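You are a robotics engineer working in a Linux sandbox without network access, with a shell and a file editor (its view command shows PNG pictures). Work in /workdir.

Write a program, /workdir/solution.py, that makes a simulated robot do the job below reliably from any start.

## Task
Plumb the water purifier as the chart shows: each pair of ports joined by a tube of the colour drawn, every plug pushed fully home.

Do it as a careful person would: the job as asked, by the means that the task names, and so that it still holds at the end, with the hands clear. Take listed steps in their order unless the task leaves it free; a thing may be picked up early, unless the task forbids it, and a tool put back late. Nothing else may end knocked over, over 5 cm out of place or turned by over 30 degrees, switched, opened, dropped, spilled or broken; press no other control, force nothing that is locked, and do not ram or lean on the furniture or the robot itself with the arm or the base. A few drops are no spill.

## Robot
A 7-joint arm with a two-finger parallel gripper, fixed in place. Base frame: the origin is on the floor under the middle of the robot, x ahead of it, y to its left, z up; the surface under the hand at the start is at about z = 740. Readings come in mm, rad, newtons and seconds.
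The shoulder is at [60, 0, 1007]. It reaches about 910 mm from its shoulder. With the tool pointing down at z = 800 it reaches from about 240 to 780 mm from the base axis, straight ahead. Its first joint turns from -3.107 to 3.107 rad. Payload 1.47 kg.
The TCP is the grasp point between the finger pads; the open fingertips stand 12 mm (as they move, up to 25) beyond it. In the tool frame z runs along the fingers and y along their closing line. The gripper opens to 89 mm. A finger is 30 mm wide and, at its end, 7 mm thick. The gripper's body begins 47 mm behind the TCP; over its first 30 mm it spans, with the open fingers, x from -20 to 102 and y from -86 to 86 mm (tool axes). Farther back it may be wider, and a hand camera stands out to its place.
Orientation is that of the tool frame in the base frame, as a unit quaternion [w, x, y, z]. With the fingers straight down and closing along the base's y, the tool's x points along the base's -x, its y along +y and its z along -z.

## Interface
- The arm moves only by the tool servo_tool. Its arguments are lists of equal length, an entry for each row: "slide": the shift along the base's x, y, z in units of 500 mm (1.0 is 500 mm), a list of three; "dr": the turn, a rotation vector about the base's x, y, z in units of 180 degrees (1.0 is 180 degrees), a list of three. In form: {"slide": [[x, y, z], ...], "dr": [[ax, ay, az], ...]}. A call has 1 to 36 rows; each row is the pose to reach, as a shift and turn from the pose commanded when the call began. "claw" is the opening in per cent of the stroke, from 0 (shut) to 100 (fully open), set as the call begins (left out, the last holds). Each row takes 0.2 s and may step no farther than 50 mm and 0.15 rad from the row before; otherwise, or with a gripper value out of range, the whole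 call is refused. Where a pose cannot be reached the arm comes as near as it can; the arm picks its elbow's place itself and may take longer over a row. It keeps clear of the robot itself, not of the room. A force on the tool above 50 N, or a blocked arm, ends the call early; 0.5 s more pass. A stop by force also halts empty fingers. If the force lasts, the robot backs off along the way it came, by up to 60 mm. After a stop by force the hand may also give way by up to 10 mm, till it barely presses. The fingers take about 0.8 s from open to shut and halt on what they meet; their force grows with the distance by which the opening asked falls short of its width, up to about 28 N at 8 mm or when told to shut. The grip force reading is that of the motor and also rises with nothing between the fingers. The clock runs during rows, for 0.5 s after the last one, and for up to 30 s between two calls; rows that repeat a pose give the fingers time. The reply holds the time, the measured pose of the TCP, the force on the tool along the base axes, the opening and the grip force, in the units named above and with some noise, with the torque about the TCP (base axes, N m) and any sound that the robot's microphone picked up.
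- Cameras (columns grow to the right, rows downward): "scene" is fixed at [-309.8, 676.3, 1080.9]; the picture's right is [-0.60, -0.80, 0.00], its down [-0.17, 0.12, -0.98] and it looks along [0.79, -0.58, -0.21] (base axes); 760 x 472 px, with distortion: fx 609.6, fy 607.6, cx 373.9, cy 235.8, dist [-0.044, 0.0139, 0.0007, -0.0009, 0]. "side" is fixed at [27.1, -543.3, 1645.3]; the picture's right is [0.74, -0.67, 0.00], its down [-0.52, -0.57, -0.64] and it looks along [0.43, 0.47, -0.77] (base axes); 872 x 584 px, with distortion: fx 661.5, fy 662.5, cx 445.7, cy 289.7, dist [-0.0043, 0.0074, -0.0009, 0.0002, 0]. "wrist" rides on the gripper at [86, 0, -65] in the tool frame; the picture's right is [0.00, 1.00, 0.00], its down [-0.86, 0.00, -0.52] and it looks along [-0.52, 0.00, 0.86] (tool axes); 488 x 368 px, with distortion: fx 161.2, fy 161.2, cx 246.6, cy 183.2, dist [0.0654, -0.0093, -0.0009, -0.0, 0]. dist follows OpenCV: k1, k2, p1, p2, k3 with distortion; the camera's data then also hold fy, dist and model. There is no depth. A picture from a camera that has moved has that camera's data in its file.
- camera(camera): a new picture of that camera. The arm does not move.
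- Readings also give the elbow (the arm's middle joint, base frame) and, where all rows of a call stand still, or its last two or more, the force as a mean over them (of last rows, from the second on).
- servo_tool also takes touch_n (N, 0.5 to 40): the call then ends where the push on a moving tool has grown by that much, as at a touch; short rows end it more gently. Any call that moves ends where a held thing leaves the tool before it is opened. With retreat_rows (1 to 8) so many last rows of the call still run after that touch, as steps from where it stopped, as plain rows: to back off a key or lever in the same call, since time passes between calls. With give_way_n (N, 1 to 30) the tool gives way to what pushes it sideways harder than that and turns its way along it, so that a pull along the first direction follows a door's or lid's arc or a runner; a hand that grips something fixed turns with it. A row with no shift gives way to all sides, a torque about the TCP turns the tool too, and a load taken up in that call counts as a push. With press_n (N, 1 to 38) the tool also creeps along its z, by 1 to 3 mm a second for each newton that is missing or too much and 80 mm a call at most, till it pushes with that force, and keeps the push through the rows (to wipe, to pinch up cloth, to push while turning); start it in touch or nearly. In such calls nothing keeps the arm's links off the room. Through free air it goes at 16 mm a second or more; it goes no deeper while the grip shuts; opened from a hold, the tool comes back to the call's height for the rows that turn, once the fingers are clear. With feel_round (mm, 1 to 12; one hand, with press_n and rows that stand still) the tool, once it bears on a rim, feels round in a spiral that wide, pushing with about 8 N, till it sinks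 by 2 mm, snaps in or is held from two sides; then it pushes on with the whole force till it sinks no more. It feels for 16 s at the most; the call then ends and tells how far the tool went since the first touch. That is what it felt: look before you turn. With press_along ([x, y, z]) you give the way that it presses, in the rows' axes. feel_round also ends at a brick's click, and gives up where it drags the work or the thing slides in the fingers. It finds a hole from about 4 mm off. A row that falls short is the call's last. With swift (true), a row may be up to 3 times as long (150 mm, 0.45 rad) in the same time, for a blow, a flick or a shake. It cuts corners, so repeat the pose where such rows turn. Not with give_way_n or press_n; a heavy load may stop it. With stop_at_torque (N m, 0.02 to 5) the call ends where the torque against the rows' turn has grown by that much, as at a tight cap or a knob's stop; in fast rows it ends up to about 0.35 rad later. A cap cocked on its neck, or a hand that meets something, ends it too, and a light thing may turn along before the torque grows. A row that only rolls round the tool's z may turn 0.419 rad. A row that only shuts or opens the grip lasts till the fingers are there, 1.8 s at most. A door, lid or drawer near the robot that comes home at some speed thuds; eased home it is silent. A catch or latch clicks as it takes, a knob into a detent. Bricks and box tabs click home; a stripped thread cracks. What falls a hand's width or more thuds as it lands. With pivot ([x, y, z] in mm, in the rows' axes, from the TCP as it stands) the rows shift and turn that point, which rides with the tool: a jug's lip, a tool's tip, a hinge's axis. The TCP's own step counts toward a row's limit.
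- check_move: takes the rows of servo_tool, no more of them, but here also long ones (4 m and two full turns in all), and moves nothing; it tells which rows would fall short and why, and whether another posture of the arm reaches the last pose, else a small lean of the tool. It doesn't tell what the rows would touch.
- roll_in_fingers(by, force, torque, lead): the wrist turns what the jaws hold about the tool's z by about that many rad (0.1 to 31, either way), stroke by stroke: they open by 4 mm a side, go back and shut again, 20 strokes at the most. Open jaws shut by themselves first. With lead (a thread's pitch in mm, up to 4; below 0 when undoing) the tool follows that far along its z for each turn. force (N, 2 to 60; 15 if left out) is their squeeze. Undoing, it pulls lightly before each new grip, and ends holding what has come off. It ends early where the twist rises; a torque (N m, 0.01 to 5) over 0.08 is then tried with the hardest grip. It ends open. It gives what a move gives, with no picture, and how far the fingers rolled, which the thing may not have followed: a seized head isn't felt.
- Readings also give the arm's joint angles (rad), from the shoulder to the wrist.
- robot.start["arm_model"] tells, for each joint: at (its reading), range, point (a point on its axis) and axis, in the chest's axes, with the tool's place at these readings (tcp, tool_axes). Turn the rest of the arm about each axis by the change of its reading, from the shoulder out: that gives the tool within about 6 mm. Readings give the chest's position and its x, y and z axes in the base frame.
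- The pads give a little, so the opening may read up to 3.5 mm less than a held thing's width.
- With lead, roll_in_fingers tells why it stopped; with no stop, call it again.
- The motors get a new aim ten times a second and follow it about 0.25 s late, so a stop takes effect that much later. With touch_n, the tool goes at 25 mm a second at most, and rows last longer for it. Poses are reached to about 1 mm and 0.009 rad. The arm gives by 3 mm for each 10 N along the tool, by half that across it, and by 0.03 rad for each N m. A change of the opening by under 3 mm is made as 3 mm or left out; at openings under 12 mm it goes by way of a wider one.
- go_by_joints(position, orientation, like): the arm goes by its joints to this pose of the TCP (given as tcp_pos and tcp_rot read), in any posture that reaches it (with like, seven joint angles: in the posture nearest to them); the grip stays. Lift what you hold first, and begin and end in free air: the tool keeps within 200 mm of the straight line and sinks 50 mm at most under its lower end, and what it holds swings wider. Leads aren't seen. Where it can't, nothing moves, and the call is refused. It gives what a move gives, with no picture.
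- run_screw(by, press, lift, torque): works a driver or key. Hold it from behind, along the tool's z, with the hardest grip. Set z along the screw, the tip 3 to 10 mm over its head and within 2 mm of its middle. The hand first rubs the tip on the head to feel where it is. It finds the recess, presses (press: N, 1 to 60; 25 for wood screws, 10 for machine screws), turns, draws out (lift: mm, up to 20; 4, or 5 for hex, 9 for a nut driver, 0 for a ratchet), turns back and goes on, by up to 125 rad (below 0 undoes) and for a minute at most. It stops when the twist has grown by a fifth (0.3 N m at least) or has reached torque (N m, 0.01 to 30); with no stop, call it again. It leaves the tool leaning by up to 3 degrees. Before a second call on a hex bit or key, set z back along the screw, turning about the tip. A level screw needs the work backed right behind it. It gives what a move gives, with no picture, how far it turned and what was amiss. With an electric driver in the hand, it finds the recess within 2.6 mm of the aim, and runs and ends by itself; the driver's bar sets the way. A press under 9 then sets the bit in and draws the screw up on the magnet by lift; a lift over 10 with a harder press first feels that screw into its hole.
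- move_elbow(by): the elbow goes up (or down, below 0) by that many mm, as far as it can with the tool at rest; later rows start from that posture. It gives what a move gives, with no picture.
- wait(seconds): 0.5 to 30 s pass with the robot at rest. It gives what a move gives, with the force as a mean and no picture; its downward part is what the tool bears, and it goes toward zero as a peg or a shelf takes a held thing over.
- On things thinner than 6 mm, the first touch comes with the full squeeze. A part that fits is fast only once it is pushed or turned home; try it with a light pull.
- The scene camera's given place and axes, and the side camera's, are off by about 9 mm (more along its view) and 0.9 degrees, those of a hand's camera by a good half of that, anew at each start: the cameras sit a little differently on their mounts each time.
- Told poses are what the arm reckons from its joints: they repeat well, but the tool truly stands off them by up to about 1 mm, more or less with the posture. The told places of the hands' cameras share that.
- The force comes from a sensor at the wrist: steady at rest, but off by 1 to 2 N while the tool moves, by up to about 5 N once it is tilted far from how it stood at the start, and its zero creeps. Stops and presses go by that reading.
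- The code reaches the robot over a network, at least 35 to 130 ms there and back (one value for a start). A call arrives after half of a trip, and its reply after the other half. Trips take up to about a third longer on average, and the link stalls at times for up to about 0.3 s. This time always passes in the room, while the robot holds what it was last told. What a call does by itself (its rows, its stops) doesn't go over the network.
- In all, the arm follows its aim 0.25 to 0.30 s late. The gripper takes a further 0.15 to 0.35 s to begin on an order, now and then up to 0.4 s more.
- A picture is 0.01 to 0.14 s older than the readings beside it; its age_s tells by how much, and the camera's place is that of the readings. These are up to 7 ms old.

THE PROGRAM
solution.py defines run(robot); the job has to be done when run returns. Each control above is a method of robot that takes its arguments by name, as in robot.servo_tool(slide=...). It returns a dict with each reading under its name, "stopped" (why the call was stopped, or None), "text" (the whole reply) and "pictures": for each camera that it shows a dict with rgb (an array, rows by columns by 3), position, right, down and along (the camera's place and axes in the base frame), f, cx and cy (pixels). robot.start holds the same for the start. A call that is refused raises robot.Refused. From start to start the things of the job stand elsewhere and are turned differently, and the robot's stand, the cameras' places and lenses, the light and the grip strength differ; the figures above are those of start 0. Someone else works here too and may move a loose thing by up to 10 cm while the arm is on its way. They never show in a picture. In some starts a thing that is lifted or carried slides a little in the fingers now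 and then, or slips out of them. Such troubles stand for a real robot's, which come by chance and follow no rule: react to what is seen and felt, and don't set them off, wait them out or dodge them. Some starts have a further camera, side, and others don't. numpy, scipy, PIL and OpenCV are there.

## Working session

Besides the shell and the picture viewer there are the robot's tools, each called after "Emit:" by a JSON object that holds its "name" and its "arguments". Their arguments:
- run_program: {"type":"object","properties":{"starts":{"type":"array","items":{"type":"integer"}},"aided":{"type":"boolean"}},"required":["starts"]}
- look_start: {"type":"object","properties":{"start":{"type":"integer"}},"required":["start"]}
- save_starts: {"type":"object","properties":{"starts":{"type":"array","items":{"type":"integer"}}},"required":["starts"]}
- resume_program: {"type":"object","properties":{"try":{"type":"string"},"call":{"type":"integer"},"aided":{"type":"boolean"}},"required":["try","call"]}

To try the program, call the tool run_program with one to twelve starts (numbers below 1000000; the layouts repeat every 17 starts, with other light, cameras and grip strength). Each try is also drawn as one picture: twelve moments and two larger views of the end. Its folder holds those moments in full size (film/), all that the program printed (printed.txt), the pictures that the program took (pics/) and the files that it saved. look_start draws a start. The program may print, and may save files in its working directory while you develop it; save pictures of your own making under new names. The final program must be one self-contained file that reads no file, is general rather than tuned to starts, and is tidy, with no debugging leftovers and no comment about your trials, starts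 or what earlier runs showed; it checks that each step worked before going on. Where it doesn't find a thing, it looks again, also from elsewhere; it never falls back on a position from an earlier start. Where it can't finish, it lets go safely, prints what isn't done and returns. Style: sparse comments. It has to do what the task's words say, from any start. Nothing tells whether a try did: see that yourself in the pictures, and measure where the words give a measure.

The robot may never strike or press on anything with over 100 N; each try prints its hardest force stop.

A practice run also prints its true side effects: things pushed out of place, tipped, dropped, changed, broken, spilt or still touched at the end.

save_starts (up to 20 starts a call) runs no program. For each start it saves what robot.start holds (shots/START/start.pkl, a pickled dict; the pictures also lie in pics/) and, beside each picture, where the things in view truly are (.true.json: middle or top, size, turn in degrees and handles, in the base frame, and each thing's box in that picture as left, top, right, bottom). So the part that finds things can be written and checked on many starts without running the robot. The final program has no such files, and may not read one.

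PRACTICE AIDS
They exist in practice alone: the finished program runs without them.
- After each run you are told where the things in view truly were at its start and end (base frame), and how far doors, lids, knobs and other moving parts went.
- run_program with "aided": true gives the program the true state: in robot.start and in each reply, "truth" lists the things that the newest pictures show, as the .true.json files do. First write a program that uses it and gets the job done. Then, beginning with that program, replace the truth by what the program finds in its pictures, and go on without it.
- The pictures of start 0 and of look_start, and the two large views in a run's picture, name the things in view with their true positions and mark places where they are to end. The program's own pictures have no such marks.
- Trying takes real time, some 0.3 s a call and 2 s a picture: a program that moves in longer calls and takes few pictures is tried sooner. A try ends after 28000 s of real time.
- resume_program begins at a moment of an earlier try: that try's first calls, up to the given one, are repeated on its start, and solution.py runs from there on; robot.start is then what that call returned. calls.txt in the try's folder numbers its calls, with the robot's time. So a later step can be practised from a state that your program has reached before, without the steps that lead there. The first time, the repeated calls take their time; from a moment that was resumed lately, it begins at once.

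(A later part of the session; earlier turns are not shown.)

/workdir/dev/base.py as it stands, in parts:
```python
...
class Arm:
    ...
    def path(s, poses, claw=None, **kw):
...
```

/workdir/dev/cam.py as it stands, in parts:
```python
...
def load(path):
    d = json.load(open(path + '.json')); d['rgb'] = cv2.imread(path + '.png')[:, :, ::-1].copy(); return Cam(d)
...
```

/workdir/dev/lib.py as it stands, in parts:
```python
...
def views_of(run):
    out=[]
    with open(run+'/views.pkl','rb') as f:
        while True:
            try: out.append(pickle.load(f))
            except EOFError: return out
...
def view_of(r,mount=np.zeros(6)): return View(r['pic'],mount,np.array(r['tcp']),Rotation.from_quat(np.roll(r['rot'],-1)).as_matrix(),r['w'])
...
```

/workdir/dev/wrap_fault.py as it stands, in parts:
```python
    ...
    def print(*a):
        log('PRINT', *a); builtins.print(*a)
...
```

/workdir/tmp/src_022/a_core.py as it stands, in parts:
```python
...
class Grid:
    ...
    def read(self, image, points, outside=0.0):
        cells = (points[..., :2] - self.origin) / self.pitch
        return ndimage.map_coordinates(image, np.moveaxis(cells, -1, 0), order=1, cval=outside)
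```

```bash
cd /workdir && sed -n 331,640p src/e_job.py
```

```text
        hole, clarity = hole_beside(view, port, view.tool[:, 1])
        return held_plug(view, grip, HELD_STEM) + TO_TIP * HELD_STEM, hole if clarity > 0.15 else port

    def press_in(self, free):
        """Presses the held plug into the port's mouth; tells whether it then holds against a light tug."""
        arm, snaps = self.arm, self.arm.snaps
        arm.rest(8, press_n=20, press_along=DOWN, give_way_n=2)
        arm.rest(4, press_n=1.5, press_along=DOWN, give_way_n=2)
        for _ in range(3):
            if arm.snaps == snaps:
                arm.follow([shifted(arm.pose, np.clip((arm.force - free)[2] + 3.5, 2, 9) / 2.2 * UP)] * 3)
            if arm.snaps > snaps or (arm.force - free)[2] < -1.5:
                return True
        return False

    def seat(self, name, grip):
        """Feels for the port's mouth with the held plug, which may have tipped in the fingers."""
        arm, heading, snaps = self.arm, self.arm.pose[3], self.arm.snaps
        for aside in (0, 0, 2, -2):
            tip, hole = self.sight(self.ports[name], grip)
            rim = 0.5
            for ahead in (-0.7, -3, 1.7, -5.5, -8, 4):
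                spot = hole + ahead * level(heading) + aside * level(heading + np.pi / 2)
                aim = pose_with(tip, spot, heading, UPRIGHT, heading)
                self.go(arm.route(shifted(aim, 5 * UP)))
                free = arm.force
                arm.follow(arm.route(shifted(aim, -7 * UP), step=2), touch_n=4)
                depth = aim[2] - arm.tcp[2]
                if depth < rim + 1.5:
                    rim = min(rim, depth)
                    self.go(arm.route(shifted(arm.pose, 4 * UP)))
                elif self.press_in(free):
                    self.plugged[name] = heading
                    self.home |= {name} if arm.snaps > snaps else set()
                    return
                else:
                    self.go(arm.route(np.r_[arm.pose[:2], aim[2] + 14, aim[3:]]))
                    tip, hole = self.sight(self.ports[name], grip)
            self.go(arm.route(shifted(aim, 14 * UP - ahead * level(heading))))
        self.bad_headings.append((self.ports[name], heading))
        raise Setback("the plug did not go in")

    def push_home(self, name):
        """Closes round the tube and pushes on the plug's shoulder until the plug snaps home."""
        arm, snaps = self.arm, self.arm.snaps
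        for attempt in range(3):
            arm.rest(1, claw=claw_for(26))
            arm.sync()
            arm.move(shifted(arm.pose, 3 * UP), pushing_pose(self.ports[name], self.plugged[name], attempt))
            arm.rest(1, claw=0)
            if arm.width < 2.5:
                del self.plugged[name]
                raise Setback("the plug is not in its port")
            if arm.width > 9:
                continue
            for force, rows in ((22, 7), (31, 4), (38, 6)):
                if arm.snaps == snaps:
                    arm.rest(rows, press_n=force, press_along=DOWN, give_way_n=1)
            for _ in range(5):
                if arm.snaps == snaps and 25 < arm.force[2] < 47:
                    arm.follow([shifted(arm.pose, np.r_[0.1 * arm.force[:2], -1.3])] * 2)
            arm.rest(5, press_n=3, press_along=DOWN, give_way_n=1)
            if arm.snaps > snaps:
                self.home.add(name)
                return

    def finish_plug(self, name):
        arm = self.arm
        if name not in self.home:
            self.push_home(name)
        arm.rest(1, claw=claw_for(30))
        arm.sync()
        arm.move(shifted(arm.pose, 22 * UP + 32 * level(arm.pose[3])))

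    def push_again(self, name):
        heading = self.plugged[name]
        self.travel(shifted(pushing_pose(self.ports[name], heading), 15 * UP + 45 * level(heading)), claw=claw_for(30))
        self.finish_plug(name)

    def first_plug(self, plan):
        link = plan.link
        self.misses.append(plan.centre)
        self.travel(self.hover(plan.grip), claw=claw_for(plan.opening))
        found, way = self.find_again(COLOURS.index(link[0]), plan.centre, plan.stem)
        grip = pose_with(TABLE_GRIP, found, plan.grip[3] + bearing(way) - bearing(plan.stem), SLANT, plan.grip[3])
        path = sum(self.carry_path(grip, self.ports[link[1]], plan.heading), [])
        if not self.in_reach([grip] + path):
            self.bad_headings.append((self.ports[link[1]], plan.heading))
            raise Setback("the arm cannot follow the way to the port")
        self.close_on(grip, plan.opening, 11, 16.5)
        try:
            self.go(path)
            self.seat(link[1], TABLE_GRIP)
        except Setback:
            self.back_along([shifted(grip, 6 * UP)] + path)
            raise
        self.misses.pop()
        self.begun.append(link)
        self.finish_plug(link[1])

    def back_along(self, path):
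        """Takes a plug that is still in the fingers back to where it came from."""
        if self.arm.width > 2.5:
            nearest = np.argmin(np.linalg.norm((np.array(path) - self.arm.pose) * [1, 1, 1, 200, 200], axis=1))
            self.arm.move(*path[nearest::-1])

    # The second plug

    def find_free_end(self, link):
        """The free plug of a standing tube, and how well it was seen. White is ignored against the cartridges."""
        port, outward, best = self.ports[link[1]], self.plugged[link[1]] + np.pi, (None, None, 0)
        for turn, beyond, above, tilt in ((0, 100, 310, 16), (0, 260, 230, -10), (180, 100, 310, 16), (90, 130, 270, 10),
                                          (-90, 130, 270, 10)):
            heading = outward + turn * DEG
            pose = self.posture.tucked(pose_with(CAMERA, port + beyond * level(heading) + above * UP, heading, tilt * DEG))
            if self.posture.ease(pose) > 0.1 and self.room.gap([pose], hand_points(89)) > 20:
                self.travel(pose, claw=100)
                self.straighten()
                view = self.look()
                view.blank(view.maps[COLOURS.index("white")], self.room.cartridges)
                best = max(best, standing_tube([view], COLOURS.index(link[0]), port, self.misses), key=lambda fit: fit[2])
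                if best[2] > 2.3:
                    break
        return best

    def air_grip(self, port, centre, stem, near=None):
        heading = bearing(stem + 0.6 * stem[2] ** 2 * level(bearing(centre - port)))
        return pose_with(AIR_GRIP, centre, heading, SLANT + np.arctan2(stem[2], stem @ level(heading)), near)

    def stereo_views(self, grip):
        """Two poses that show the plug which `grip` would take, from its tube's side and from across."""
        places = point_of(grip, [AIR_GRIP + along * HELD_STEM + off * HELD_DEPTH for along, off in ((-142, 156), (-35, 170))])
        return [max((pose_with(CAMERA, place, grip[3], grip[4] + lean * DEG, grip[3]) for lean in (0, 15, -8)),
                    key=lambda pose: min(self.posture.ease(pose), 0.3)) for place in places]

    def lead_in(self, start, grip):
        return self.posture.through([start, np.r_[point_of(grip, 25 * HELD_DEPTH), grip[3:]], grip], step=25)

    def arch_path(self, grip, first, second, heading):
        """Swings the held plug round the first port and over, stem down, to above the second."""
        start = point_of(grip, AIR_GRIP)
        swing = wrap(bearing(second - first) - bearing(start - first))
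        near = pose_with(AIR_GRIP, second + (TO_TIP + 14) * UP, heading, UPRIGHT, heading)
        limit = max(620, *(np.linalg.norm(self.posture.stretch(pose)) for pose in (grip, near)))
        count = int(max(12, np.hypot(heading - grip[3], UPRIGHT - grip[4]) / 0.11, abs(swing) / 0.1))
        corners = [grip]
        for u in np.arange(1, count + 1) / count:
            radius = span(start - first) + (span(second - first) - span(start - first)) * u
            at = first + radius * level(bearing(start - first) + swing * u)
            at[2] = start[2] + (second[2] + 100 - start[2]) * u + 45 * np.sin(np.pi * u)
            angles = grip[3:] + (near[3:] - grip[3:]) * u
            corners.append(self.posture.tucked(pose_with(AIR_GRIP, at, *angles, angles[0]), limit))
        return self.posture.through(corners + [near], step=25)

    def plan_arch(self, link, joints, lead):
        """The cost and the path to the second port that twists the tube least and keeps clear of the others."""
        grip, first, second = lead[-1], self.ports[link[1]], self.ports[link[2]]
        untwisted = grip[3] + 2 * wrap(bearing(second - first) - bearing(point_of(grip, AIR_GRIP) - first))
        options, best = [], (np.inf, None)
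        for heading in bearing(second) + np.arange(-165, 166, 15) * DEG:
            over_own = max(0, np.cos(heading - bearing(first - second)) - 0.1)
            options.append((8 * (heading - untwisted) ** 2 + 60 * over_own + self.crowding(second, heading, AIR_GRIP), heading))
        if self.room.gap(lead, hand_points(50)) > 4 and self.posture.along(joints, lead, self.room) > 0:
            for cost, heading in sorted(options):
                if cost < min(best[0], 200):
                    path = self.arch_path(grip, first, second, heading)
                    slack = self.posture.along(joints, lead + path, self.room)
                    if slack > 0 and self.room.gap(path, hand_points(14)) > 4:
                        best = min(best, (cost + 40 * max(0, 0.15 - slack), path), key=lambda plan: plan[0])
        return best

    def second_cost(self, link, centre, stem):
        """What it will cost to take a free plug from this place to its port."""
        grip = self.air_grip(self.ports[link[1]], centre, stem)
        views = self.stereo_views(grip)
        joints = self.posture.upright(views[0])
        if joints is None:
            return np.inf
        return self.plan_arch(link, joints, between(*views) + self.lead_in(views[1], grip))[0]

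    def steer(self, name, start):
        """With the shut fingers, pushes a standing tube round its port from the bearing `start` to its due side."""
        port, goal = self.ports[name], self.plugged[name] + np.pi
        turn = wrap(goal - start)
        bearings = start + np.sign(turn) * np.arange(-35 * DEG, abs(turn), 8 * DEG)
        for tilt in (0, 20, -20):
            path = [pose_with(FINGERTIP, port + 90 * level(b) + 58 * UP, bearing(port), tilt * DEG) for b in bearings]
            if min(map(self.posture.ease, path)) > 0.1 and self.room.gap(path, hand_points(0)) > 8:
                self.travel(self.posture.tucked(shifted(path[0], 80 * UP)), claw=0)
                self.arm.move(*path, path[-1], touch_n=10)
                self.arm.rest(15)
                return self.rise()

    def second_plug(self, link):
        arm, colour, first = self.arm, COLOURS.index(link[0]), self.ports[link[1]]
        centre, stem, value = self.find_free_end(link)
        if value < 1.7:
            for start in (10, -10):
                self.steer(link[1], self.plugged[link[1]] + start * DEG)
            raise Setback("the tube's free end was not found")
        astray = abs(wrap(bearing(first - centre) - self.plugged[link[1]])) / DEG
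        if astray > 110 or astray > 20 and (self.tries[link] % 3 == 0 or self.second_cost(link, centre, stem) > 80):
            self.steer(link[1], bearing(centre - first))
            raise Setback("the tube's free end had swung out of reach")
        self.misses.append(centre)
        views = []
        for k in range(2):
            pose = self.stereo_views(self.air_grip(first, centre, stem, arm.pose[3] if views else None))[k]
            if views:
                self.go(arm.route(pose))
            else:
                self.travel(pose)
                self.straighten(always=True)
            views.append(self.look(0.8))
            centre, stem, clarity = hanging_plug(views, colour, first, centre, stem)
            if clarity < 0.9:
                raise Setback("the free plug was not seen clearly")
        grip = self.air_grip(first, centre, stem, arm.pose[3])
        lead = self.lead_in(arm.pose, grip)
        _, path = self.plan_arch(link, self.joints(), lead)
        if not path or not self.in_reach(lead + path):
            self.bad_headings += [(self.ports[link[2]], path[-1][3])] * 2 if path else []
            raise Setback("no way to bend the tube to its second port")
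        self.go(lead, claw=claw_for(50))
        arm.rest(1, claw=0)
        if not 11 < arm.width < 16.5:
            raise Setback(f"the fingers closed to {arm.width:.0f} mm")
        self.misses.pop()
        try:
            self.go(path)
            self.seat(link[2], AIR_GRIP)
        except Setback:
            self.back_along([grip] + path)
            raise
        self.finish_plug(link[2])

    # The whole job

    def recover(self, setback):
        print("retrying:", setback)
        self.arm.sync()
        self.arm.rest(1, claw=claw_for(max(32, self.arm.width)))
        self.arm.move(shifted(self.arm.pose, 25 * axes_of(*self.arm.pose[3:]) @ HELD_DEPTH))
        self.rise()

    def fetch(self, side):
        tubes = self.view_side(side, (self.tries[side] - 1) // 2)
        tube, plan = self.choose(tubes)
        if plan:
            self.tries.update(link for link in LINKS if plan.link[1] in link)
            self.first_plug(plan)
            self.tries[side] = self.tries[plan.link] = 0
        elif tube:
            self.lay_out(tube, [other for other in tubes if other is not tube])

    def steps(self):
        """What remains to be done, as (rank, method, argument): begun work first, unless it keeps failing."""
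        self.begun = [link if link[1] in self.plugged else (link[0], link[2], link[1])
                      for link in self.begun if set(link) & set(self.plugged)]
        self.todo = [link for link in LINKS if not set(link) & set(self.plugged)]
        self.room.set_arches([link for link in self.begun if link[2] in self.plugged])
        steps = [(2 * self.tries[name] - 4, self.push_again, name) for name in self.plugged if name not in self.home]
        steps += [(self.tries[link] - 5, self.second_plug, link) for link in self.begun if link[2] not in self.plugged]
        sides = [self.side_of(self.ports[link[1]]) for link in self.todo]
        if sides:
            steps += [(self.tries[side] / 2 + 1.2 * (side != sides[0]) + 2 * (side not in sides), self.fetch, side)
                      for side in (-1, 1)]
        return [step for step in steps if step[0] < 6]

    def inspect(self, side):
        """Looks over one side's ports; one whose hole shows has lost its plug."""
        middle = self.room.centre + side * 160 * self.room.left
        self.travel(self.posture.tucked(pose_with(CAMERA, middle + 280 * UP, self.inward(middle) + np.pi, 14 * DEG)), claw=100)
        for hole in find_holes(self.arm.look(), middle, 160, 90):
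            for name in [name for name in self.plugged if span(self.ports[name] - hole) < 2.5]:
                print("a plug has come out of", name)
                del self.plugged[name]
                self.home.discard(name)

    def attempt(self, method, argument):
        try:
            method(argument)
        except Setback as setback:
            self.recover(setback)

    def work(self):
        while self.steps():
            while steps := self.steps():
                _, method, argument = min(steps, key=lambda step: step[0])
                self.tries[argument] += 1
                self.attempt(method, argument)
            for side in (1, -1):
                self.attempt(self.inspect, side)
        self.rise()
        for link in LINKS:
            if not set(link[1:]) <= self.home:
                print("not done: the {} tube from {} to {}".format(*link))


def run(robot):
    try:
        job = Job(robot)
    except Setback as setback:
        print("nothing is done:", setback)
    else:
        job.work()
```

```bash
cd /workdir && cat dev/ev.sh dev/lg.sh; cat dev/wrap_fault.py; dev/ev.sh 024_start76
```

```text
#!/bin/bash
awk '{if ($1+0>0) n=$1+0} /^(PLUMB|SECOND|AGAIN|STEER|LAYOUT|PRINT|FAULT )/{print n, $0}' /workdir/runs/$1/log.txt | sed -e "s/'//g; s/ cpu [0-9]*//; s/PRINT retrying:/!/; s/, /,/g; s/stopped in row//" | cut -c1-${W:-100}
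#!/bin/bash
# compact log view: lg.sh run from to
grep -v "in_reach" /workdir/runs/$1/log.txt | awk -v a=${2:-0} -v b=${3:-9999} '{if ($1+0>0) n=$1+0; if (n>=a && n<=b) print}' | sed -e "s/ servo / /; s/{'claw': \([0-9]*\)[.0-9]*}/c\1/; s/, /,/g; s/the force on the tool changed by as much as was asked.*/touch/; s/the tool went since the first touch/went/; s/'//g" | cut -c1-${W:-200}

def run(robot):
    import traceback
    global print
    robot = Spy(robot)
    def print(*a):
        log('PRINT', *a); builtins.print(*a)
    t0 = time.process_time()
    try:
        job = Job(robot)
        pickle.dump((job.ports, job.arm.mount), open('ports.pkl', 'wb'))
        def logged(name, tell):
            f = getattr(job, name)
            def g(*a):
                log(tell(*a), 'cpu', round(time.process_time() - t0)); return f(*a)
            setattr(job, name, g)
        logged('first_plug', lambda p: f'PLUMB {p.link} cost {p.cost:.0f} at {np.round(p.centre)} grip {p.grip[3]/DEG:.0f} heading {p.heading/DEG:.0f}')
        logged('second_plug', lambda l: f'SECOND {l}')
        logged('push_again', lambda n: f'AGAIN {n}')
        logged('steer', lambda n, b: f'STEER {n} {b/DEG:.0f}')
        logged('lay_out', lambda t, o: f'LAYOUT {COLOURS[t.colour]} {np.round(t.plugs[:, :2]).tolist()}')
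        logged('choose', lambda T: 'CHOOSE ' + ' '.join(f'{COLOURS[t.colour]}({t.covered:.1f})' for t in T))
        import random
        rnd = random.Random(int(np.asarray(robot.start['pictures']['wrist']['rgb']).sum()))
        kinds = rnd.sample(['above', 'mid', 'carry', 'inward', 'seat1', 'seat2'], 4) + [None] * 4
        rnd.shuffle(kinds)
        if 'FAULTS' in globals(): kinds = FAULTS(rnd)
        fault = {frozenset(l[1:]): k for l, k in zip(LINKS, kinds)}
        log('FAULTS', kinds)
        def take(name, kind):
            for k in fault:
                if name in k and fault[k] == kind:
                    fault[k] = None; log('FAULT', kind, name); return True
        seat, go, second, first, cur = job.seat, job.go, job.second_plug, job.first_plug, {}
        def drop():
            job.arm.rest(3, claw=claw_for(35)); job.arm.rest(1, claw=0); raise Setback('injected drop')
        def my_seat(name, grip):
            if take(name, 'seat1' if grip is TABLE_GRIP else 'seat2'): raise Setback('injected seat failure')
            if take(name, 'above' if grip is AIR_GRIP else 'board'): drop()
            return seat(name, grip)
        def my_go(poses, **o):
            caller = robot.sys._getframe(1).f_code.co_name
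            if not o and len(poses) > 10 and job.arm.width > 11 and job.arm.width < 17:
                if caller == 'first_plug' and take(cur['n'], 'carry'):
                    go(poses[:int(len(poses) * rnd.uniform(.3, .55))]); drop()
                if caller == 'second_plug' and take(cur['n'], 'mid'):
                    go(poses[:int(len(poses) * rnd.uniform(.3, .7))]); drop()
            return go(poses, **o)
        def my_first(p):
            cur['n'] = p.link[1]; first(p)
            if take(p.link[1], 'inward'):
                h = job.plugged[p.link[1]]; job.plugged[p.link[1]] = h + np.pi + rnd.choice([-1, 1]) * rnd.uniform(.1, 1.2)
                try: job.steer(p.link[1], h + np.pi)
                finally: job.plugged[p.link[1]] = h
        def my_second(l):
            cur['n'] = l[1]; second(l)
        job.seat, job.go, job.first_plug, job.second_plug = my_seat, my_go, my_first, my_second
        steps = job.steps
        job.steps = lambda: [] if len(job.home) >= 2 * LIMIT or robot.last['t'] > 1900 else steps()
        job.work()
    except Exception:
        print(traceback.format_exc())
    log('END cpu', round(time.process_time() - t0), 't', robot.last['t'])
23 PLUMB (black,DRAIN,RESTRICTOR OUT) cost 0 at [ 610. -377.  746.] grip 18 heading 91
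45 SECOND (black,DRAIN,RESTRICTOR OUT)
58 FAULT seat2 RESTRICTOR OUT
60 ! injected seat failure
63 SECOND (black,DRAIN,RESTRICTOR OUT)
74 ! the free plug was not seen clearly
76 SECOND (black,DRAIN,RESTRICTOR OUT)
85 STEER DRAIN -27
89 ! the tubes free end had swung out of reach
91 SECOND (black,DRAIN,RESTRICTOR OUT)
129 PLUMB (black,WASTE,RESTRICTOR IN) cost 0 at [ 684. -341.  746.] grip -9 heading 91
154 SECOND (black,WASTE,RESTRICTOR IN)
186 PLUMB (blue,MEMBRANE OUT,TASTE IN) cost 0 at [ 624. -280.  746.] grip -4 heading 91
207 SECOND (blue,MEMBRANE OUT,TASTE IN)
241 PLUMB (white,SEDIMENT OUT,CARBON IN) cost 8 at [ 681. -233.  746.] grip 4 heading 91
266 SECOND (white,SEDIMENT OUT,CARBON IN)
277 FAULT mid SEDIMENT OUT
281 ! injected drop
284 SECOND (white,SEDIMENT OUT,CARBON IN)
289 ! the free plug was not seen clearly
291 SECOND (white,SEDIMENT OUT,CARBON IN)
325 PLUMB (white,CARBON OUT,PUMP IN) cost 0 at [699. 407. 746.] grip 12 heading -89
347 SECOND (white,CARBON OUT,PUMP IN)
376 PLUMB (white,MEMBRANE IN,PUMP OUT) cost 0 at [598. 423. 746.] grip 9 heading -89
397 FAULT inward MEMBRANE IN
397 STEER MEMBRANE IN 91
401 SECOND (white,MEMBRANE IN,PUMP OUT)
421 ! the free plug was not seen clearly
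424 SECOND (white,MEMBRANE IN,PUMP OUT)
440 STEER MEMBRANE IN -164
444 ! the tubes free end had swung out of reach
446 SECOND (white,MEMBRANE IN,PUMP OUT)
459 STEER MEMBRANE IN 148
463 ! the tubes free end had swung out of reach
465 SECOND (white,MEMBRANE IN,PUMP OUT)
517 PLUMB (blue,TASTE OUT,FAUCET) cost 0 at [631. 528. 746.] grip 7 heading -89
523 FAULT carry TASTE OUT
524 ! a move ended early:  5: the held thing left the tool; the commanded pose is now the measured o
529 PLUMB (red,SEDIMENT IN,SUPPLY) cost 8 at [634. 303. 746.] grip -24 heading -89
667 SECOND (red,SEDIMENT IN,SUPPLY)
790 ! the plug did not go in
793 SECOND (red,SEDIMENT IN,SUPPLY)
945 ! the plug did not go in
948 SECOND (red,SEDIMENT IN,SUPPLY)
1197 ! the plug did not go in
1200 SECOND (red,SEDIMENT IN,SUPPLY)
1217 ! the free plug was not seen clearly
1219 SECOND (red,SEDIMENT IN,SUPPLY)
1237 ! the free plug was not seen clearly
1240 SECOND (red,SEDIMENT IN,SUPPLY)
1258 ! the free plug was not seen clearly
1263 PLUMB (blue,TASTE OUT,FAUCET) cost 0 at [647. 527. 746.] grip 6 heading -89
1270 ! a move ended early:  5: the held thing left the tool; the commanded pose is now the measured 
1275 PLUMB (blue,TASTE OUT,FAUCET) cost 1 at [660. 528. 746.] grip 6 heading -89
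1282 ! a move ended early:  4: the held thing left the tool; the commanded pose is now the measured 
1285 SECOND (red,SEDIMENT IN,SUPPLY)
1536 ! the plug did not go in
1544 PRINT not done: the red tube from SEDIMENT IN to SUPPLY
1544 PRINT not done: the blue tube from TASTE OUT to FAUCET
```

```bash
cd /workdir && W=170 dev/lg.sh 024_start76 520 600; cat tmp/sights.py
```

```text
521 go 2 c33 t 850.1 [619.8,525.4,789.9] F [0.9,0.7,-0.8] w 30.2 q [1.28,1.1,-0.67,1.38,-0.47,0.24,1.42]
522 close_on 4 {touch_n: 5} t 851.6 [620.3,524.7,767.9] F [0.9,0.2,-0.1] w 30.2 q [1.27,1.16,-0.68,1.36,-0.46,0.22,1.45]
523 close_on 1 c0 t 853.2 [620.2,524.7,767.8] F [1.3,0.4,-0.4] w 13.7 q [1.27,1.16,-0.68,1.36,-0.46,0.22,1.45]
FAULT carry TASTE OUT
524 go 13  t 854.7 [615.4,507.0,852.4] F [1.2,0.7,-0.6] w 0.0 q [1.15,0.94,-0.47,1.25,-0.29,0.67,1.23] stopped in row 5: the held thing left the tool; the commanded pose 
PRINT retrying: a move ended early: stopped in row 5: the held thing left the tool; the commanded pose is now the measured one
525 recover 1 c36 t 856.1 [615.5,506.7,852.4] F [0.8,0.4,-0.4] w 32.0 q [1.15,0.94,-0.47,1.26,-0.29,0.66,1.23]
526 recover 1  t 856.9 [620.0,505.5,875.1] F [0.8,0.5,-0.3] w 32.0 q [1.14,0.91,-0.46,1.23,-0.28,0.7,1.2]
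527 rise 3  t 858.2 [620.8,506.2,973.0] F [0.5,0.7,-0.2] w 32.0 q [1.12,0.81,-0.45,1.11,-0.27,0.89,1.1]
528 go 10 c100 t 860.8 [508.5,322.4,973.8] F [0.7,0.7,-0.3] w 88.9 q [0.41,0.18,0.15,1.84,0.22,1.0,-1.15]
529 view_side pic
CHOOSE blue(0.0) red(0.0) cpu 41
PLUMB (red,SEDIMENT IN,SUPPLY) cost 8 at [634. 303. 746.] grip -24 heading -89 cpu 41
530 go 15 c34 t 865.7 [584.4,324.1,817.0] F [1.0,0.3,-0.2] w 31.3 q [1.06,0.61,-0.36,1.87,-1.14,0.68,2.14]
531 find_again pic
    lying_plug [635.58,301.47,746.16] [1.0,-0.08,0.0] 1.43
533 go 2 c34 t 867.0 [624.2,306.3,789.2] F [0.7,0.4,-0.2] w 31.3 q [0.98,0.73,-0.37,1.78,-1.14,0.6,2.13]
534 close_on 4 {touch_n: 5} t 868.5 [624.3,307.0,767.4] F [0.9,0.2,-0.7] w 31.3 q [0.98,0.78,-0.38,1.76,-1.16,0.58,2.17]
535 close_on 1 c0 t 869.9 [624.3,307.1,767.8] F [1.0,0.5,0.8] w 13.7 q [0.98,0.78,-0.38,1.76,-1.16,0.58,2.17]
536 go 26  t 875.8 [386.1,142.9,860.0] F [0.6,0.5,0.0] w 13.7 q [0.55,-0.2,-0.46,2.68,0.88,0.82,0.96]
537 sight pic
    hole_beside [381.96,165.16,805.04] 0.6000000238418579
    held_plug [-8.48,-2.4,23.44]
538 go 1  t 876.7 [379.8,144.1,850.1] F [0.6,1.3,-0.5] w 13.7 q [0.55,-0.19,-0.46,2.7,0.92,0.8,0.92]
539 seat 6 {touch_n: 4} t 878.2 [379.7,144.0,845.3] F [0.7,0.4,0.9] w 13.7 q [0.56,-0.18,-0.46,2.7,0.94,0.79,0.9] stopped in row 5: touch
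540 go 1  t 879.0 [379.6,144.2,848.5] F [0.3,0.8,-0.4] w 13.7 q [0.55,-0.18,-0.46,2.7,0.93,0.8,0.91]
541 go 1  t 879.8 [380.7,147.1,850.9] F [0.5,0.9,-0.5] w 13.7 q [0.55,-0.18,-0.46,2.69,0.93,0.8,0.92]
542 seat 6 {touch_n: 4} t 881.5 [380.8,147.1,845.2] F [0.5,0.5,0.6] w 13.7 q [0.56,-0.16,-0.46,2.69,0.95,0.8,0.89] stopped in row 5: touch
543 go 1  t 882.3 [380.3,147.3,849.4] F [0.2,0.6,-0.4] w 13.7 q [0.55,-0.18,-0.45,2.69,0.94,0.8,0.91]
544 go 1  t 883.1 [379.2,141.3,850.3] F [0.3,1.1,-0.7] w 13.7 q [0.54,-0.19,-0.46,2.7,0.92,0.81,0.91]
545 seat 6 {touch_n: 4} t 884.7 [379.5,141.1,845.0] F [0.5,0.2,0.0] w 13.7 q [0.55,-0.17,-0.46,2.7,0.94,0.8,0.89] stopped in row 5: touch
546 go 1  t 885.5 [379.4,141.5,849.1] F [0.9,0.9,-0.3] w 13.7 q [0.54,-0.19,-0.46,2.7,0.93,0.8,0.9]
547 go 1  t 886.3 [379.6,149.5,850.2] F [0.2,0.6,-0.3] w 13.7 q [0.55,-0.19,-0.44,2.7,0.95,0.79,0.91]
548 seat 6 {touch_n: 4} t 888.0 [379.9,150.2,844.5] F [0.0,1.5,0.5] w 13.7 q [0.56,-0.16,-0.45,2.7,0.98,0.79,0.87] stopped in row 6: touch
549 go 1  t 888.8 [380.1,148.9,848.5] F [0.1,1.0,-0.7] w 13.7 q [0.55,-0.18,-0.45,2.69,0.95,0.8,0.91]
550 go 1  t 889.6 [380.7,150.4,850.8] F [0.2,1.1,-0.4] w 13.7 q [0.55,-0.18,-0.44,2.69,0.94,0.8,0.92]
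551 seat 6 {touch_n: 4} t 891.3 [380.2,151.5,843.3] F [0.3,1.9,0.1] w 13.7 q [0.56,-0.15,-0.44,2.69,0.98,0.79,0.88] stopped in row 6: touch
552 press_in 8 {press_n: 20,give_way_n: 2} t 893.5 [380.2,151.7,834.8] F [0.2,2.4,16.8] w 13.7 q [0.56,-0.12,-0.45,2.69,1.02,0.8,0.83]
553 press_in 4 {press_n: 1.5,give_way_n: 2} t 894.9 [377.4,151.6,834.9] F [0.8,2.1,2.8] w 13.7 q [0.56,-0.13,-0.44,2.7,1.01,0.79,0.85]
554 press_in 3  t 896.1 [377.7,151.5,836.8] F [0.4,0.6,-0.2] w 13.7 q [0.56,-0.14,-0.44,2.7,1.01,0.79,0.85]
555 press_in 3  t 897.3 [377.6,151.5,838.7] F [0.6,0.8,-0.1] w 13.7 q [0.56,-0.15,-0.44,2.7,1.0,0.79,0.86]
556 press_in 3  t 898.5 [377.6,151.4,839.5] F [0.5,0.7,-0.5] w 13.7 q [0.56,-0.15,-0.44,2.7,1.0,0.79,0.86]
557 go 1  t 899.5 [377.0,151.6,858.0] F [0.1,0.4,-1.0] w 13.7 q [0.54,-0.22,-0.42,2.71,0.91,0.8,0.96]
558 sight pic
    hole_beside [382.04,165.16,805.31] 0.6299999952316284
    held_plug [-8.8,-1.6,23.06]
559 go 1  t 900.4 [381.2,138.6,849.0] F [0.5,1.0,-0.2] w 13.7 q [0.52,-0.18,-0.45,2.7,0.92,0.81,0.9]
560 seat 6 {touch_n: 4} t 901.9 [380.9,139.0,844.2] F [0.4,0.4,0.5] w 13.7 q [0.52,-0.16,-0.45,2.7,0.94,0.81,0.88] stopped in row 5: touch
561 go 1  t 902.7 [380.8,139.2,848.2] F [0.5,0.9,-0.5] w 13.7 q [0.52,-0.18,-0.45,2.7,0.93,0.81,0.89]
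562 go 1  t 903.5 [380.8,144.4,859.5] F [0.8,0.9,-0.3] w 13.7 q [0.52,-0.22,-0.43,2.7,0.9,0.82,0.95]
563 sight pic
    hole_beside [382.04,165.17,805.24] 0.6200000047683716
    held_plug [-8.48,-1.6,23.44]
564 go 1  t 904.4 [381.1,144.4,850.9] F [0.6,0.7,-0.2] w 13.7 q [0.52,-0.18,-0.44,2.69,0.93,0.81,0.91]
565 seat 6 {touch_n: 4} t 906.0 [380.7,144.7,845.4] F [0.3,0.8,0.5] w 13.7 q [0.53,-0.16,-0.44,2.69,0.96,0.81,0.88] stopped in row 5: touch
566 go 1  t 906.8 [380.9,144.5,849.1] F [0.4,1.2,-0.3] w 13.7 q [0.52,-0.18,-0.44,2.69,0.94,0.81,0.9]
567 go 1  t 907.6 [381.2,146.9,850.0] F [0.3,0.8,-0.3] w 13.7 q [0.53,-0.18,-0.43,2.69,0.93,0.81,0.92]
568 seat 6 {touch_n: 4} t 909.2 [381.0,146.7,845.2] F [0.3,0.6,0.7] w 13.7 q [0.53,-0.16,-0.43,2.69,0.95,0.81,0.9] stopped in row 5: touch
569 go 1  t 910.0 [380.5,146.5,849.2] F [0.4,0.9,-0.8] w 13.7 q [0.53,-0.18,-0.43,2.69,0.94,0.8,0.9]
570 go 1  t 910.9 [381.4,141.7,850.2] F [0.4,0.9,-0.2] w 13.7 q [0.52,-0.18,-0.44,2.69,0.93,0.82,0.9]
571 seat 6 {touch_n: 4} t 912.4 [381.3,141.1,845.0] F [0.4,0.2,0.9] w 13.7 q [0.52,-0.16,-0.44,2.69,0.95,0.81,0.88] stopped in row 5: touch
572 go 1  t 913.2 [381.2,141.5,849.3] F [0.6,1.0,-0.6] w 13.7 q [0.52,-0.18,-0.44,2.69,0.93,0.81,0.9]
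573 go 1  t 914.0 [380.2,149.6,850.9] F [0.3,0.7,-0.3] w 13.7 q [0.53,-0.18,-0.42,2.69,0.94,0.8,0.92]
574 seat 6 {touch_n: 4} t 915.8 [380.2,150.6,843.5] F [0.5,1.2,-0.1] w 13.7 q [0.53,-0.16,-0.42,2.69,0.98,0.8,0.87] stopped in row 6: touch
575 press_in 8 {press_n: 20,give_way_n: 2} t 918.0 [380.6,151.2,834.7] F [-1.4,1.2,17.7] w 13.7 q [0.54,-0.12,-0.42,2.68,1.01,0.8,0.84]
576 press_in 4 {press_n: 1.5,give_way_n: 2} t 919.4 [377.5,151.3,834.8] F [1.7,2.5,0.9] w 13.7 q [0.54,-0.13,-0.42,2.69,1.0,0.79,0.86]
577 press_in 3  t 920.6 [377.2,151.2,836.9] F [0.8,0.5,-0.3] w 13.7 q [0.53,-0.14,-0.42,2.7,1.0,0.79,0.85]
578 press_in 3  t 921.8 [377.3,151.0,838.0] F [0.6,0.7,-0.3] w 13.7 q [0.53,-0.14,-0.42,2.7,1.0,0.79,0.86]
579 press_in 3  t 923.0 [377.3,151.2,839.6] F [0.6,0.7,-0.5] w 13.7 q [0.53,-0.15,-0.42,2.7,0.99,0.79,0.87]
580 go 1  t 923.8 [376.7,151.3,859.0] F [0.6,0.9,-0.4] w 13.7 q [0.51,-0.22,-0.4,2.71,0.92,0.8,0.96]
581 sight pic
    hole_beside [382.09,165.18,805.3] 0.6299999952316284
    held_plug [-8.48,-1.8,23.44]
582 go 1  t 924.7 [380.6,151.3,850.3] F [0.5,0.8,0.0] w 13.7 q [0.52,-0.18,-0.41,2.69,0.95,0.8,0.92]
583 seat 6 {touch_n: 4} t 926.5 [380.3,151.4,838.2] F [0.5,0.6,-0.2] w 13.7 q [0.53,-0.14,-0.41,2.69,1.0,0.79,0.86]
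584 press_in 8 {press_n: 20,give_way_n: 2} t 928.7 [380.3,151.1,834.5] F [-0.6,1.8,19.5] w 13.7 q [0.53,-0.12,-0.42,2.69,1.03,0.8,0.83]
585 press_in 4 {press_n: 1.5,give_way_n: 2} t 930.1 [377.2,151.0,834.8] F [1.7,2.0,2.8] w 13.7 q [0.52,-0.13,-0.41,2.7,1.02,0.79,0.84]
586 press_in 3  t 931.3 [377.4,151.2,836.7] F [0.8,0.7,-0.6] w 13.7 q [0.52,-0.14,-0.41,2.7,1.0,0.79,0.86]
587 press_in 3  t 932.5 [377.1,151.1,837.7] F [0.3,1.0,-0.5] w 13.7 q [0.52,-0.14,-0.41,2.7,1.0,0.79,0.86]
588 press_in 3  t 933.7 [376.5,150.6,839.7] F [0.2,1.1,-0.3] w 13.7 q [0.52,-0.15,-0.41,2.7,0.99,0.79,0.87]
589 go 1  t 934.5 [376.1,150.9,859.6] F [0.3,0.7,-0.3] w 13.7 q [0.5,-0.23,-0.39,2.71,0.91,0.8,0.97]
590 sight pic
    hole_beside [382.04,165.18,805.09] 0.6299999952316284
    held_plug [-8.48,-1.6,23.44]
591 go 1  t 935.4 [380.2,139.0,850.5] F [0.6,1.3,-0.1] w 13.7 q [0.49,-0.18,-0.42,2.7,0.92,0.82,0.91]
592 seat 6 {touch_n: 4} t 937.0 [380.3,139.1,844.3] F [0.6,0.9,-0.3] w 13.7 q [0.49,-0.16,-0.42,2.69,0.94,0.81,0.89] stopped in row 5: touch
593 go 1  t 937.8 [380.1,139.2,848.4] F [0.5,1.3,-0.2] w 13.7 q [0.49,-0.18,-0.42,2.7,0.93,0.81,0.89]
594 go 1  t 938.6 [381.4,144.2,859.5] F [0.5,0.8,-0.5] w 13.7 q [0.49,-0.21,-0.4,2.69,0.9,0.82,0.94]
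595 sight pic
    hole_beside [381.96,165.14,805.02] 0.6200000047683716
    held_plug [-8.48,-1.2,23.44]
596 go 1  t 939.4 [383.6,144.7,850.0] F [0.3,0.8,-0.1] w 13.7 q [0.5,-0.17,-0.41,2.68,0.94,0.81,0.9]
597 seat 6 {touch_n: 4} t 941.1 [383.6,144.8,845.3] F [0.5,0.5,0.2] w 13.7 q [0.5,-0.15,-0.41,2.68,0.96,0.81,0.88] stopped in row 5: touch
598 go 1  t 941.9 [383.6,144.8,849.0] F [0.6,0.9,-0.6] w 13.7 q [0.49,-0.16,-0.41,2.67,0.94,0.83,0.9]
599 go 1  t 942.7 [382.9,146.6,850.5] F [0.7,0.6,-0.1] w 13.7 q [0.5,-0.17,-0.4,2.69,0.95,0.81,0.9]
600 seat 6 {touch_n: 4} t 944.2 [383.4,146.6,845.1] F [0.7,0.3,0.6] w 13.7 q [0.5,-0.15,-0.4,2.68,0.97,0.81,0.88] stopped in row 5: touch
exec(open('dev/lib.py').read())
ims=[]
for spec in sys.argv[1:]:
    r,ns=spec.split(':'); ns=[int(x) for x in ns.split(',')]; r='runs/'+r
    ports,mount=pickle.load(open(r+'/ports.pkl','rb'))[:2]; prev=None
    for l in views_of(r):
        if l['tag']!='sight': prev=l['tag']; continue
        if not any(0<=n-l['n']<=3 for n in ns): continue
        v=view_of(l,mount); grip=TABLE_GRIP if prev=='find_again' else AIR_GRIP; h=held_plug(v,grip,HELD_STEM)
        k=1.9; im=cv2.resize(l['pic']['rgb'][125:290,182:312],None,fx=k,fy=k,interpolation=cv2.INTER_CUBIC)
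        for u in (-13,13,28):
            p=(v.project(v.tcp+v.tool@(h+u*HELD_STEM))-[182,125]+.5)*k; cv2.line(im,(int(p[0])+22,int(p[1])),(int(p[0])+32,int(p[1])),(0,255,0),1)
        P=[t for t in l['truth'] or [] if 'plug' in t['name']]; s=''
        if P:
            t=min(P,key=lambda t:np.linalg.norm(np.array(t['centre'])-v.tcp)); q=v.tool.T@(np.array(t['centre'])-v.tcp)-grip-7.5*HELD_STEM
            if np.linalg.norm(q)<30: s='a%.1f d%.1f t%d'%(q@HELD_STEM,q@HELD_DEPTH,t['tilt'])
        cv2.putText(im,'%s %d s%.1f'%(r[-2:],l['n'],(h-grip)@HELD_STEM),(3,14),0,.5,(255,0,255)); cv2.putText(im,s,(3,305),0,.5,(255,255,0)); ims.append(im)
save('tmp/a.png',tile(ims,6))
```

```bash
cd /workdir && python tmp/sights.py 024_start76:537,558,581,640,690,720 && ls runs/024_start76 runs/024_start76/film | head -50; cat tmp/views.py
```

```text
runs/024_start76:
calls.txt
film
film.png
log.txt
pics
ports.pkl
printed.txt
solution.py
views.pkl

runs/024_start76/film:
00_0s.png
01_62s.png
02_117s.png
03_194s.png
04_310s.png
05_488s.png
06_764s.png
07_943s.png
08_1159s.png
09_1425s.png
10_1753s.png
11_2093s.png
exec(open('dev/lib.py').read())
ims=[]
for spec in sys.argv[2:]:
    r,ns=spec.split(':'); ns=[int(x) for x in ns.split(',')]
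    for l in views_of('runs/'+r):
        if l['n'] in ns:
            im=l['pic']['rgb'][:290].copy(); cv2.putText(im,'%s %d %s'%(r[-2:],l['n'],l['tag']),(3,14),0,.5,(255,0,255)); ims.append(im)
save('tmp/a.png',tile(ims,int(sys.argv[1])))
```

View /workdir/tmp/a.png

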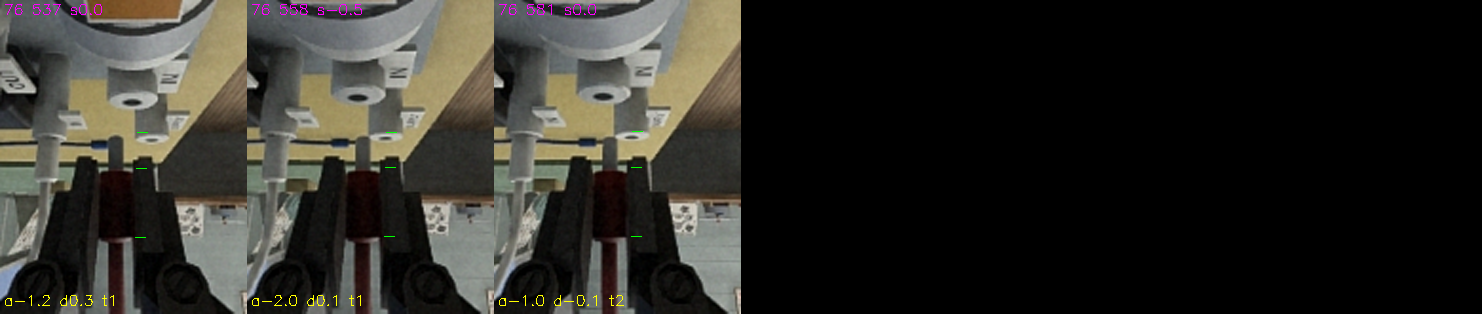

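```bash
cd /workdir && cat dev/lib.py | head -60; cat > tmp/u1.py <<'E'
exec(open('dev/lib.py').read())
r='runs/'+sys.argv[1]; a,b=int(sys.argv[2]),int(sys.argv[3])
ports,mount=pickle.load(open(r+'/ports.pkl','rb'))[:2]
print({k:np.round(v,1).tolist() for k,v in ports.items() if k in sys.argv[4:]}, np.round(mount,4))
for l in views_of(r):
    if a<=l['n']<=b:
        v=view_of(l,mount)
        P=[t for t in l['truth'] or [] if 'plug' in t['name']]
        t=min(P,key=lambda t:np.linalg.norm(np.array(t['centre'])-v.tcp)) if P else None
        print(l['n'],l['tag'],np.round(v.tcp,1),'yaxis',np.round(v.tool[:,1],3), t and (t['name'],t['centre'],t['tilt'],np.round(v.tool.T@(np.array(t['centre'])-v.tcp),1)))
E
python tmp/u1.py 024_start76 535 720 "SEDIMENT IN" SUPPLY;  W=170 dev/lg.sh 024_start76 640 670
```

```text
import glob,pickle,os,sys
for f in sorted(glob.glob('/workdir/src/*.py')): exec(compile(open(f).read(),f,'exec'))
def views_of(run):
    out=[]
    with open(run+'/views.pkl','rb') as f:
        while True:
            try: out.append(pickle.load(f))
            except EOFError: return out
def save(path,im): cv2.imwrite(path,np.clip(im,0,255).astype(np.uint8)[:,:,::-1])
def tile(ims,cols):
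    h=max(i.shape[0] for i in ims); w=max(i.shape[1] for i in ims); o=np.zeros((-(-len(ims)//cols)*h,cols*w,3),np.float32)
    for k,i in enumerate(ims): o[k//cols*h:k//cols*h+i.shape[0],k%cols*w:k%cols*w+i.shape[1]]=i
    return o
np.set_printoptions(suppress=True,precision=2,linewidth=200)
def view_of(r,mount=np.zeros(6)): return View(r['pic'],mount,np.array(r['tcp']),Rotation.from_quat(np.roll(r['rot'],-1)).as_matrix(),r['w'])
def draw(v,tubes,k=1.6,rows=250):
    im=cv2.resize(v.rgb[:rows],None,fx=k,fy=k,interpolation=cv2.INTER_CUBIC); P=lambda p:((v.project(p)+.5)*k*8-4).astype(np.int32)
    for t in tubes:
        cv2.polylines(im,[P(t.curve)],False,(0,255,0),1,cv2.LINE_8,3)
        for c,s in zip(t.plugs,t.stems): cv2.polylines(im,[P(np.array([c-13*s,c+28*s]))],False,(255,0,255),1,cv2.LINE_8,3)
        cv2.putText(im,'%s %.1f'%(COLOURS[t.colour][:3],t.score),tuple(P(t.curve[7])//8),0,.45,(0,0,0))
    return im
{'SUPPLY': [371.4, 232.9, 806.2], 'SEDIMENT IN': [386.0, 165.3, 806.2]} [ 3.26 -1.2   1.39 -0.   -0.   -0.  ]
537 sight [386.1 142.9 860. ] yaxis [-1.   -0.02 -0.  ] ('red tube plug', [386.0, 164.0, 841.0], 1, array([-4.1, -0.4, 28.1]))
558 sight [377.  151.6 858. ] yaxis [-1.   -0.02 -0.  ] ('red tube plug', [377.0, 173.0, 840.0], 1, array([-4.8, -0.4, 27.5]))
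563 sight [380.8 144.4 859.5] yaxis [-1.   -0.02 -0.  ] ('red tube plug', [381.0, 165.0, 841.0], 1, array([-3.9, -0.6, 27.4]))
581 sight [376.7 151.3 859. ] yaxis [-1.   -0.02  0.  ] ('red tube plug', [377.0, 173.0, 840.0], 2, array([-4.4, -0.8, 28.5]))
590 sight [376.1 150.9 859.6] yaxis [-1.   -0.02  0.  ] ('red tube plug', [377.0, 172.0, 841.0], 2, array([-4.3, -1.3, 27.8]))
595 sight [381.4 144.2 859.5] yaxis [-1.   -0.03 -0.01] ('red tube plug', [382.0, 166.0, 841.0], 2, array([-4.9, -1.1, 28.2]))
613 sight [380.2 151.3 858.5] yaxis [-1.   -0.02 -0.01] ('red tube plug', [381.0, 173.0, 840.0], 2, array([-4.7, -1.2, 28.1]))
622 sight [381.3 151.2 859. ] yaxis [-1.   -0.02 -0.01] ('red tube plug', [382.0, 172.0, 840.0], 2, array([-3.8, -1. , 27.9]))
627 sight [382.4 144.3 859.2] yaxis [-1.   -0.03  0.  ] ('red tube plug', [383.0, 165.0, 841.0], 2, array([-4.1, -1.3, 27.2]))
645 sight [373.9 150.4 859.8] yaxis [-1.   -0.01 -0.01] ('red tube plug', [375.0, 172.0, 841.0], 2, array([-4.6, -1.3, 28.2]))
654 sight [374.8 150.3 858.2] yaxis [-1.   -0.03  0.01] ('red tube plug', [375.0, 172.0, 840.0], 3, array([-4.7, -0.8, 27.9]))
670 find_free_end [ 385.3  199.9 1026.6] yaxis [1.   0.03 0.01] ('red tube plug', [373.0, 346.0, 881.0], 72, array([100.5,  -9.4, 180.3]))
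673 second_plug [380.7 223.9 976.4] yaxis [1.   0.06 0.  ] ('red tube plug', [373.0, 346.0, 881.0], 72, array([ 62. ,  -0.3, 142.2]))
675 second_plug [374.3 327.1 942.5] yaxis [ 1.    0.05 -0.  ] ('red tube plug', [373.0, 346.0, 881.0], 72, array([-15.4,  -0.1,  62.5]))
680 sight [365.1 250.3 859.3] yaxis [0.96 0.29 0.  ] ('red tube plug', [371.0, 234.0, 842.0], 2, array([-2.1,  0.9, 24.4]))
704 sight [363.8 255.  857.8] yaxis [ 0.96  0.29 -0.01] ('red tube plug', [370.0, 239.0, 841.0], 1, array([-2.4,  1.4, 23.9]))
706 sight [364.9 249.2 857.7] yaxis [ 0.96  0.29 -0.01] ('red tube plug', [371.0, 232.0, 841.0], 1, array([-3.3,  1. , 24.5]))
640 press_in 4 {press_n: 1.5,give_way_n: 2} t 990.1 [375.2,150.2,834.9] F [2.2,0.1,2.6] w 13.7 q [0.47,-0.13,-0.36,2.7,1.01,0.8,0.84]
641 press_in 3  t 991.3 [374.2,151.1,836.2] F [0.6,0.5,-0.4] w 13.7 q [0.47,-0.14,-0.36,2.7,1.0,0.81,0.85]
642 press_in 3  t 992.5 [374.0,151.0,837.6] F [0.2,0.4,-0.5] w 13.7 q [0.48,-0.15,-0.36,2.71,1.01,0.78,0.85]
643 press_in 3  t 993.7 [374.1,151.1,839.6] F [0.7,0.3,-1.0] w 13.7 q [0.47,-0.16,-0.35,2.71,1.0,0.79,0.86]
644 go 1  t 994.5 [373.9,150.4,859.8] F [0.6,0.7,-0.6] w 13.7 q [0.45,-0.24,-0.34,2.72,0.92,0.8,0.96]
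645 sight pic
    hole_beside [382.04,165.19,805.05] 0.6399999856948853
    held_plug [-8.8,-2.0,23.06]
646 go 1  t 995.3 [378.9,150.6,850.5] F [0.6,0.5,0.3] w 13.7 q [0.46,-0.19,-0.34,2.7,0.96,0.79,0.91]
647 seat 6 {touch_n: 4} t 997.1 [378.3,151.5,837.9] F [0.9,0.6,0.0] w 13.7 q [0.47,-0.15,-0.35,2.7,1.01,0.78,0.86]
648 press_in 8 {press_n: 20,give_way_n: 2} t 999.3 [378.3,151.0,834.7] F [0.3,1.7,20.1] w 13.7 q [0.47,-0.12,-0.36,2.7,1.04,0.8,0.82]
649 press_in 4 {press_n: 1.5,give_way_n: 2} t 1000.7 [375.2,150.8,834.9] F [-0.5,-1.1,3.1] w 13.7 q [0.47,-0.14,-0.35,2.71,1.02,0.78,0.85]
650 press_in 3  t 1001.9 [375.2,150.5,836.6] F [0.6,0.3,-0.3] w 13.7 q [0.47,-0.14,-0.35,2.71,1.01,0.79,0.86]
651 press_in 3  t 1003.1 [375.3,150.6,838.7] F [0.4,0.5,-0.1] w 13.7 q [0.46,-0.15,-0.35,2.71,1.0,0.79,0.87]
652 press_in 3  t 1004.3 [375.2,150.7,839.5] F [0.6,0.4,0.0] w 13.7 q [0.46,-0.16,-0.35,2.71,1.0,0.79,0.87]
653 go 1  t 1005.2 [374.8,150.3,858.2] F [0.4,0.4,-0.6] w 13.7 q [0.44,-0.22,-0.34,2.71,0.93,0.83,0.94]
654 sight pic
    hole_beside [382.02,165.16,805.44] 0.5899999737739563
    held_plug [-8.15,-1.4,23.82]
655 go 1  t 1006.1 [379.3,138.6,851.2] F [0.6,0.4,-0.2] w 13.7 q [0.43,-0.18,-0.37,2.69,0.93,0.84,0.89]
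656 seat 6 {touch_n: 4} t 1007.7 [378.8,139.0,844.4] F [0.3,-0.4,0.6] w 13.7 q [0.43,-0.16,-0.37,2.69,0.96,0.83,0.87] stopped in row 5: touch
657 press_in 8 {press_n: 20,give_way_n: 2} t 1009.9 [380.0,136.7,834.0] F [-1.6,-1.5,18.5] w 13.7 q [0.43,-0.11,-0.38,2.69,1.02,0.84,0.77]
658 press_in 4 {press_n: 1.5,give_way_n: 2} t 1011.3 [379.7,137.2,834.4] F [2.7,0.7,3.2] w 13.7 q [0.43,-0.12,-0.37,2.7,1.01,0.82,0.8]
659 press_in 3  t 1012.6 [379.3,137.4,834.5] F [5.0,1.7,-4.2] w 13.7 q [0.44,-0.13,-0.37,2.7,1.01,0.81,0.81]
660 push_home 1 c29 t 1014.4 [377.4,137.7,835.7] F [0.5,0.5,0.3] w 25.6 q [0.43,-0.13,-0.37,2.7,0.99,0.83,0.82]
661 push_home 4  t 1015.8 [386.2,154.0,863.3] F [0.6,0.4,-0.2] w 25.6 q [0.41,-0.25,-0.12,2.67,0.49,0.69,1.47]
662 push_home 1 c0 t 1017.4 [383.5,154.1,863.3] F [-5.2,0.2,2.0] w 5.0 q [0.41,-0.25,-0.12,2.67,0.49,0.7,1.47]
663 push_home 7 {press_n: 22,give_way_n: 1} t 1019.4 [381.9,153.4,862.2] F [-3.1,-0.2,22.3] w 5.0 q [0.41,-0.26,-0.12,2.68,0.5,0.69,1.46]
664 push_home 4 {press_n: 31,give_way_n: 1} t 1020.8 [380.2,153.2,857.0] F [-0.9,1.8,23.2] w 5.0 q [0.42,-0.25,-0.12,2.69,0.53,0.67,1.43] heard: snap
665 push_home 5 {press_n: 3,give_way_n: 1} t 1022.4 [378.9,153.5,857.4] F [1.4,-0.3,4.9] w 5.0 q [0.42,-0.25,-0.12,2.69,0.52,0.68,1.45]
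666 finish_plug 1 c33 t 1024.3 [376.8,152.7,854.8] F [0.7,0.5,0.0] w 29.9 q [0.42,-0.26,-0.11,2.7,0.52,0.66,1.45]
667 finish_plug 1  t 1025.1 [377.4,120.4,877.0] F [0.9,-0.1,0.0] w 29.9 q [0.35,-0.35,-0.16,2.7,0.44,0.76,1.43]
SECOND (red,SEDIMENT IN,SUPPLY) cpu 42
668 go 16 c100 t 1028.9 [383.6,189.8,1019.3] F [0.7,-0.2,-0.3] w 88.9 q [0.8,-0.49,-0.28,2.38,-0.02,1.08,-0.64]
669 go 4 c100 t 1030.3 [385.3,199.9,1026.6] F [0.6,0.0,-0.4] w 88.9 q [0.94,-0.48,-0.45,2.34,0.04,1.11,-1.09]
670 find_free_end pic
    standing_tube [373.46,343.06,880.59] [-0.05,0.93,-0.37] 3.26
```

```bash
cd /workdir && cat > tmp/u2.py <<'E'
exec(open('dev/lib.py').read())
for r in sorted(sum([glob.glob('runs/'+g) for g in sys.argv[1:]],[])):
    if not os.path.exists(r+'/views.pkl'): continue
    last={}
    for l in views_of(r):
        for t in l['truth'] or []:
            if 'plug' in t['name'] or 'tube' in t['name']: continue
            c=np.array(t.get('centre') or t.get('top')); k=t['name']
            if k not in last: last[k]=(c,t.get('turn'),l['n'])
            elif np.abs(c-last[k][0]).max()>=1 or abs((t.get('turn') or 0)-(last[k][1] or 0))>=1:
                print(r[5:],k,'calls',last[k][2],l['n'],last[k][0],c,last[k][1],t.get('turn'))
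            last[k]=(c,t.get('turn'),l['n'])
    print(r[5:],list(last))
E
python tmp/u2.py '024_*' '022_*' '021_*' '019_*' 2>&1 | cut -c1-200
```

```text
019_start37 []
019_start43 []
019_start46 []
021_start55 []
021_start56 []
021_start60 []
021_start63 []
022_start53 []
022_start57 []
022_start61 []
022_start62 []
022_start64 []
022_start65 []
022_start66 []
022_start67 []
024_start68 []
024_start69 []
024_start71 []
024_start75 []
024_start76 []
024_start81 []
```

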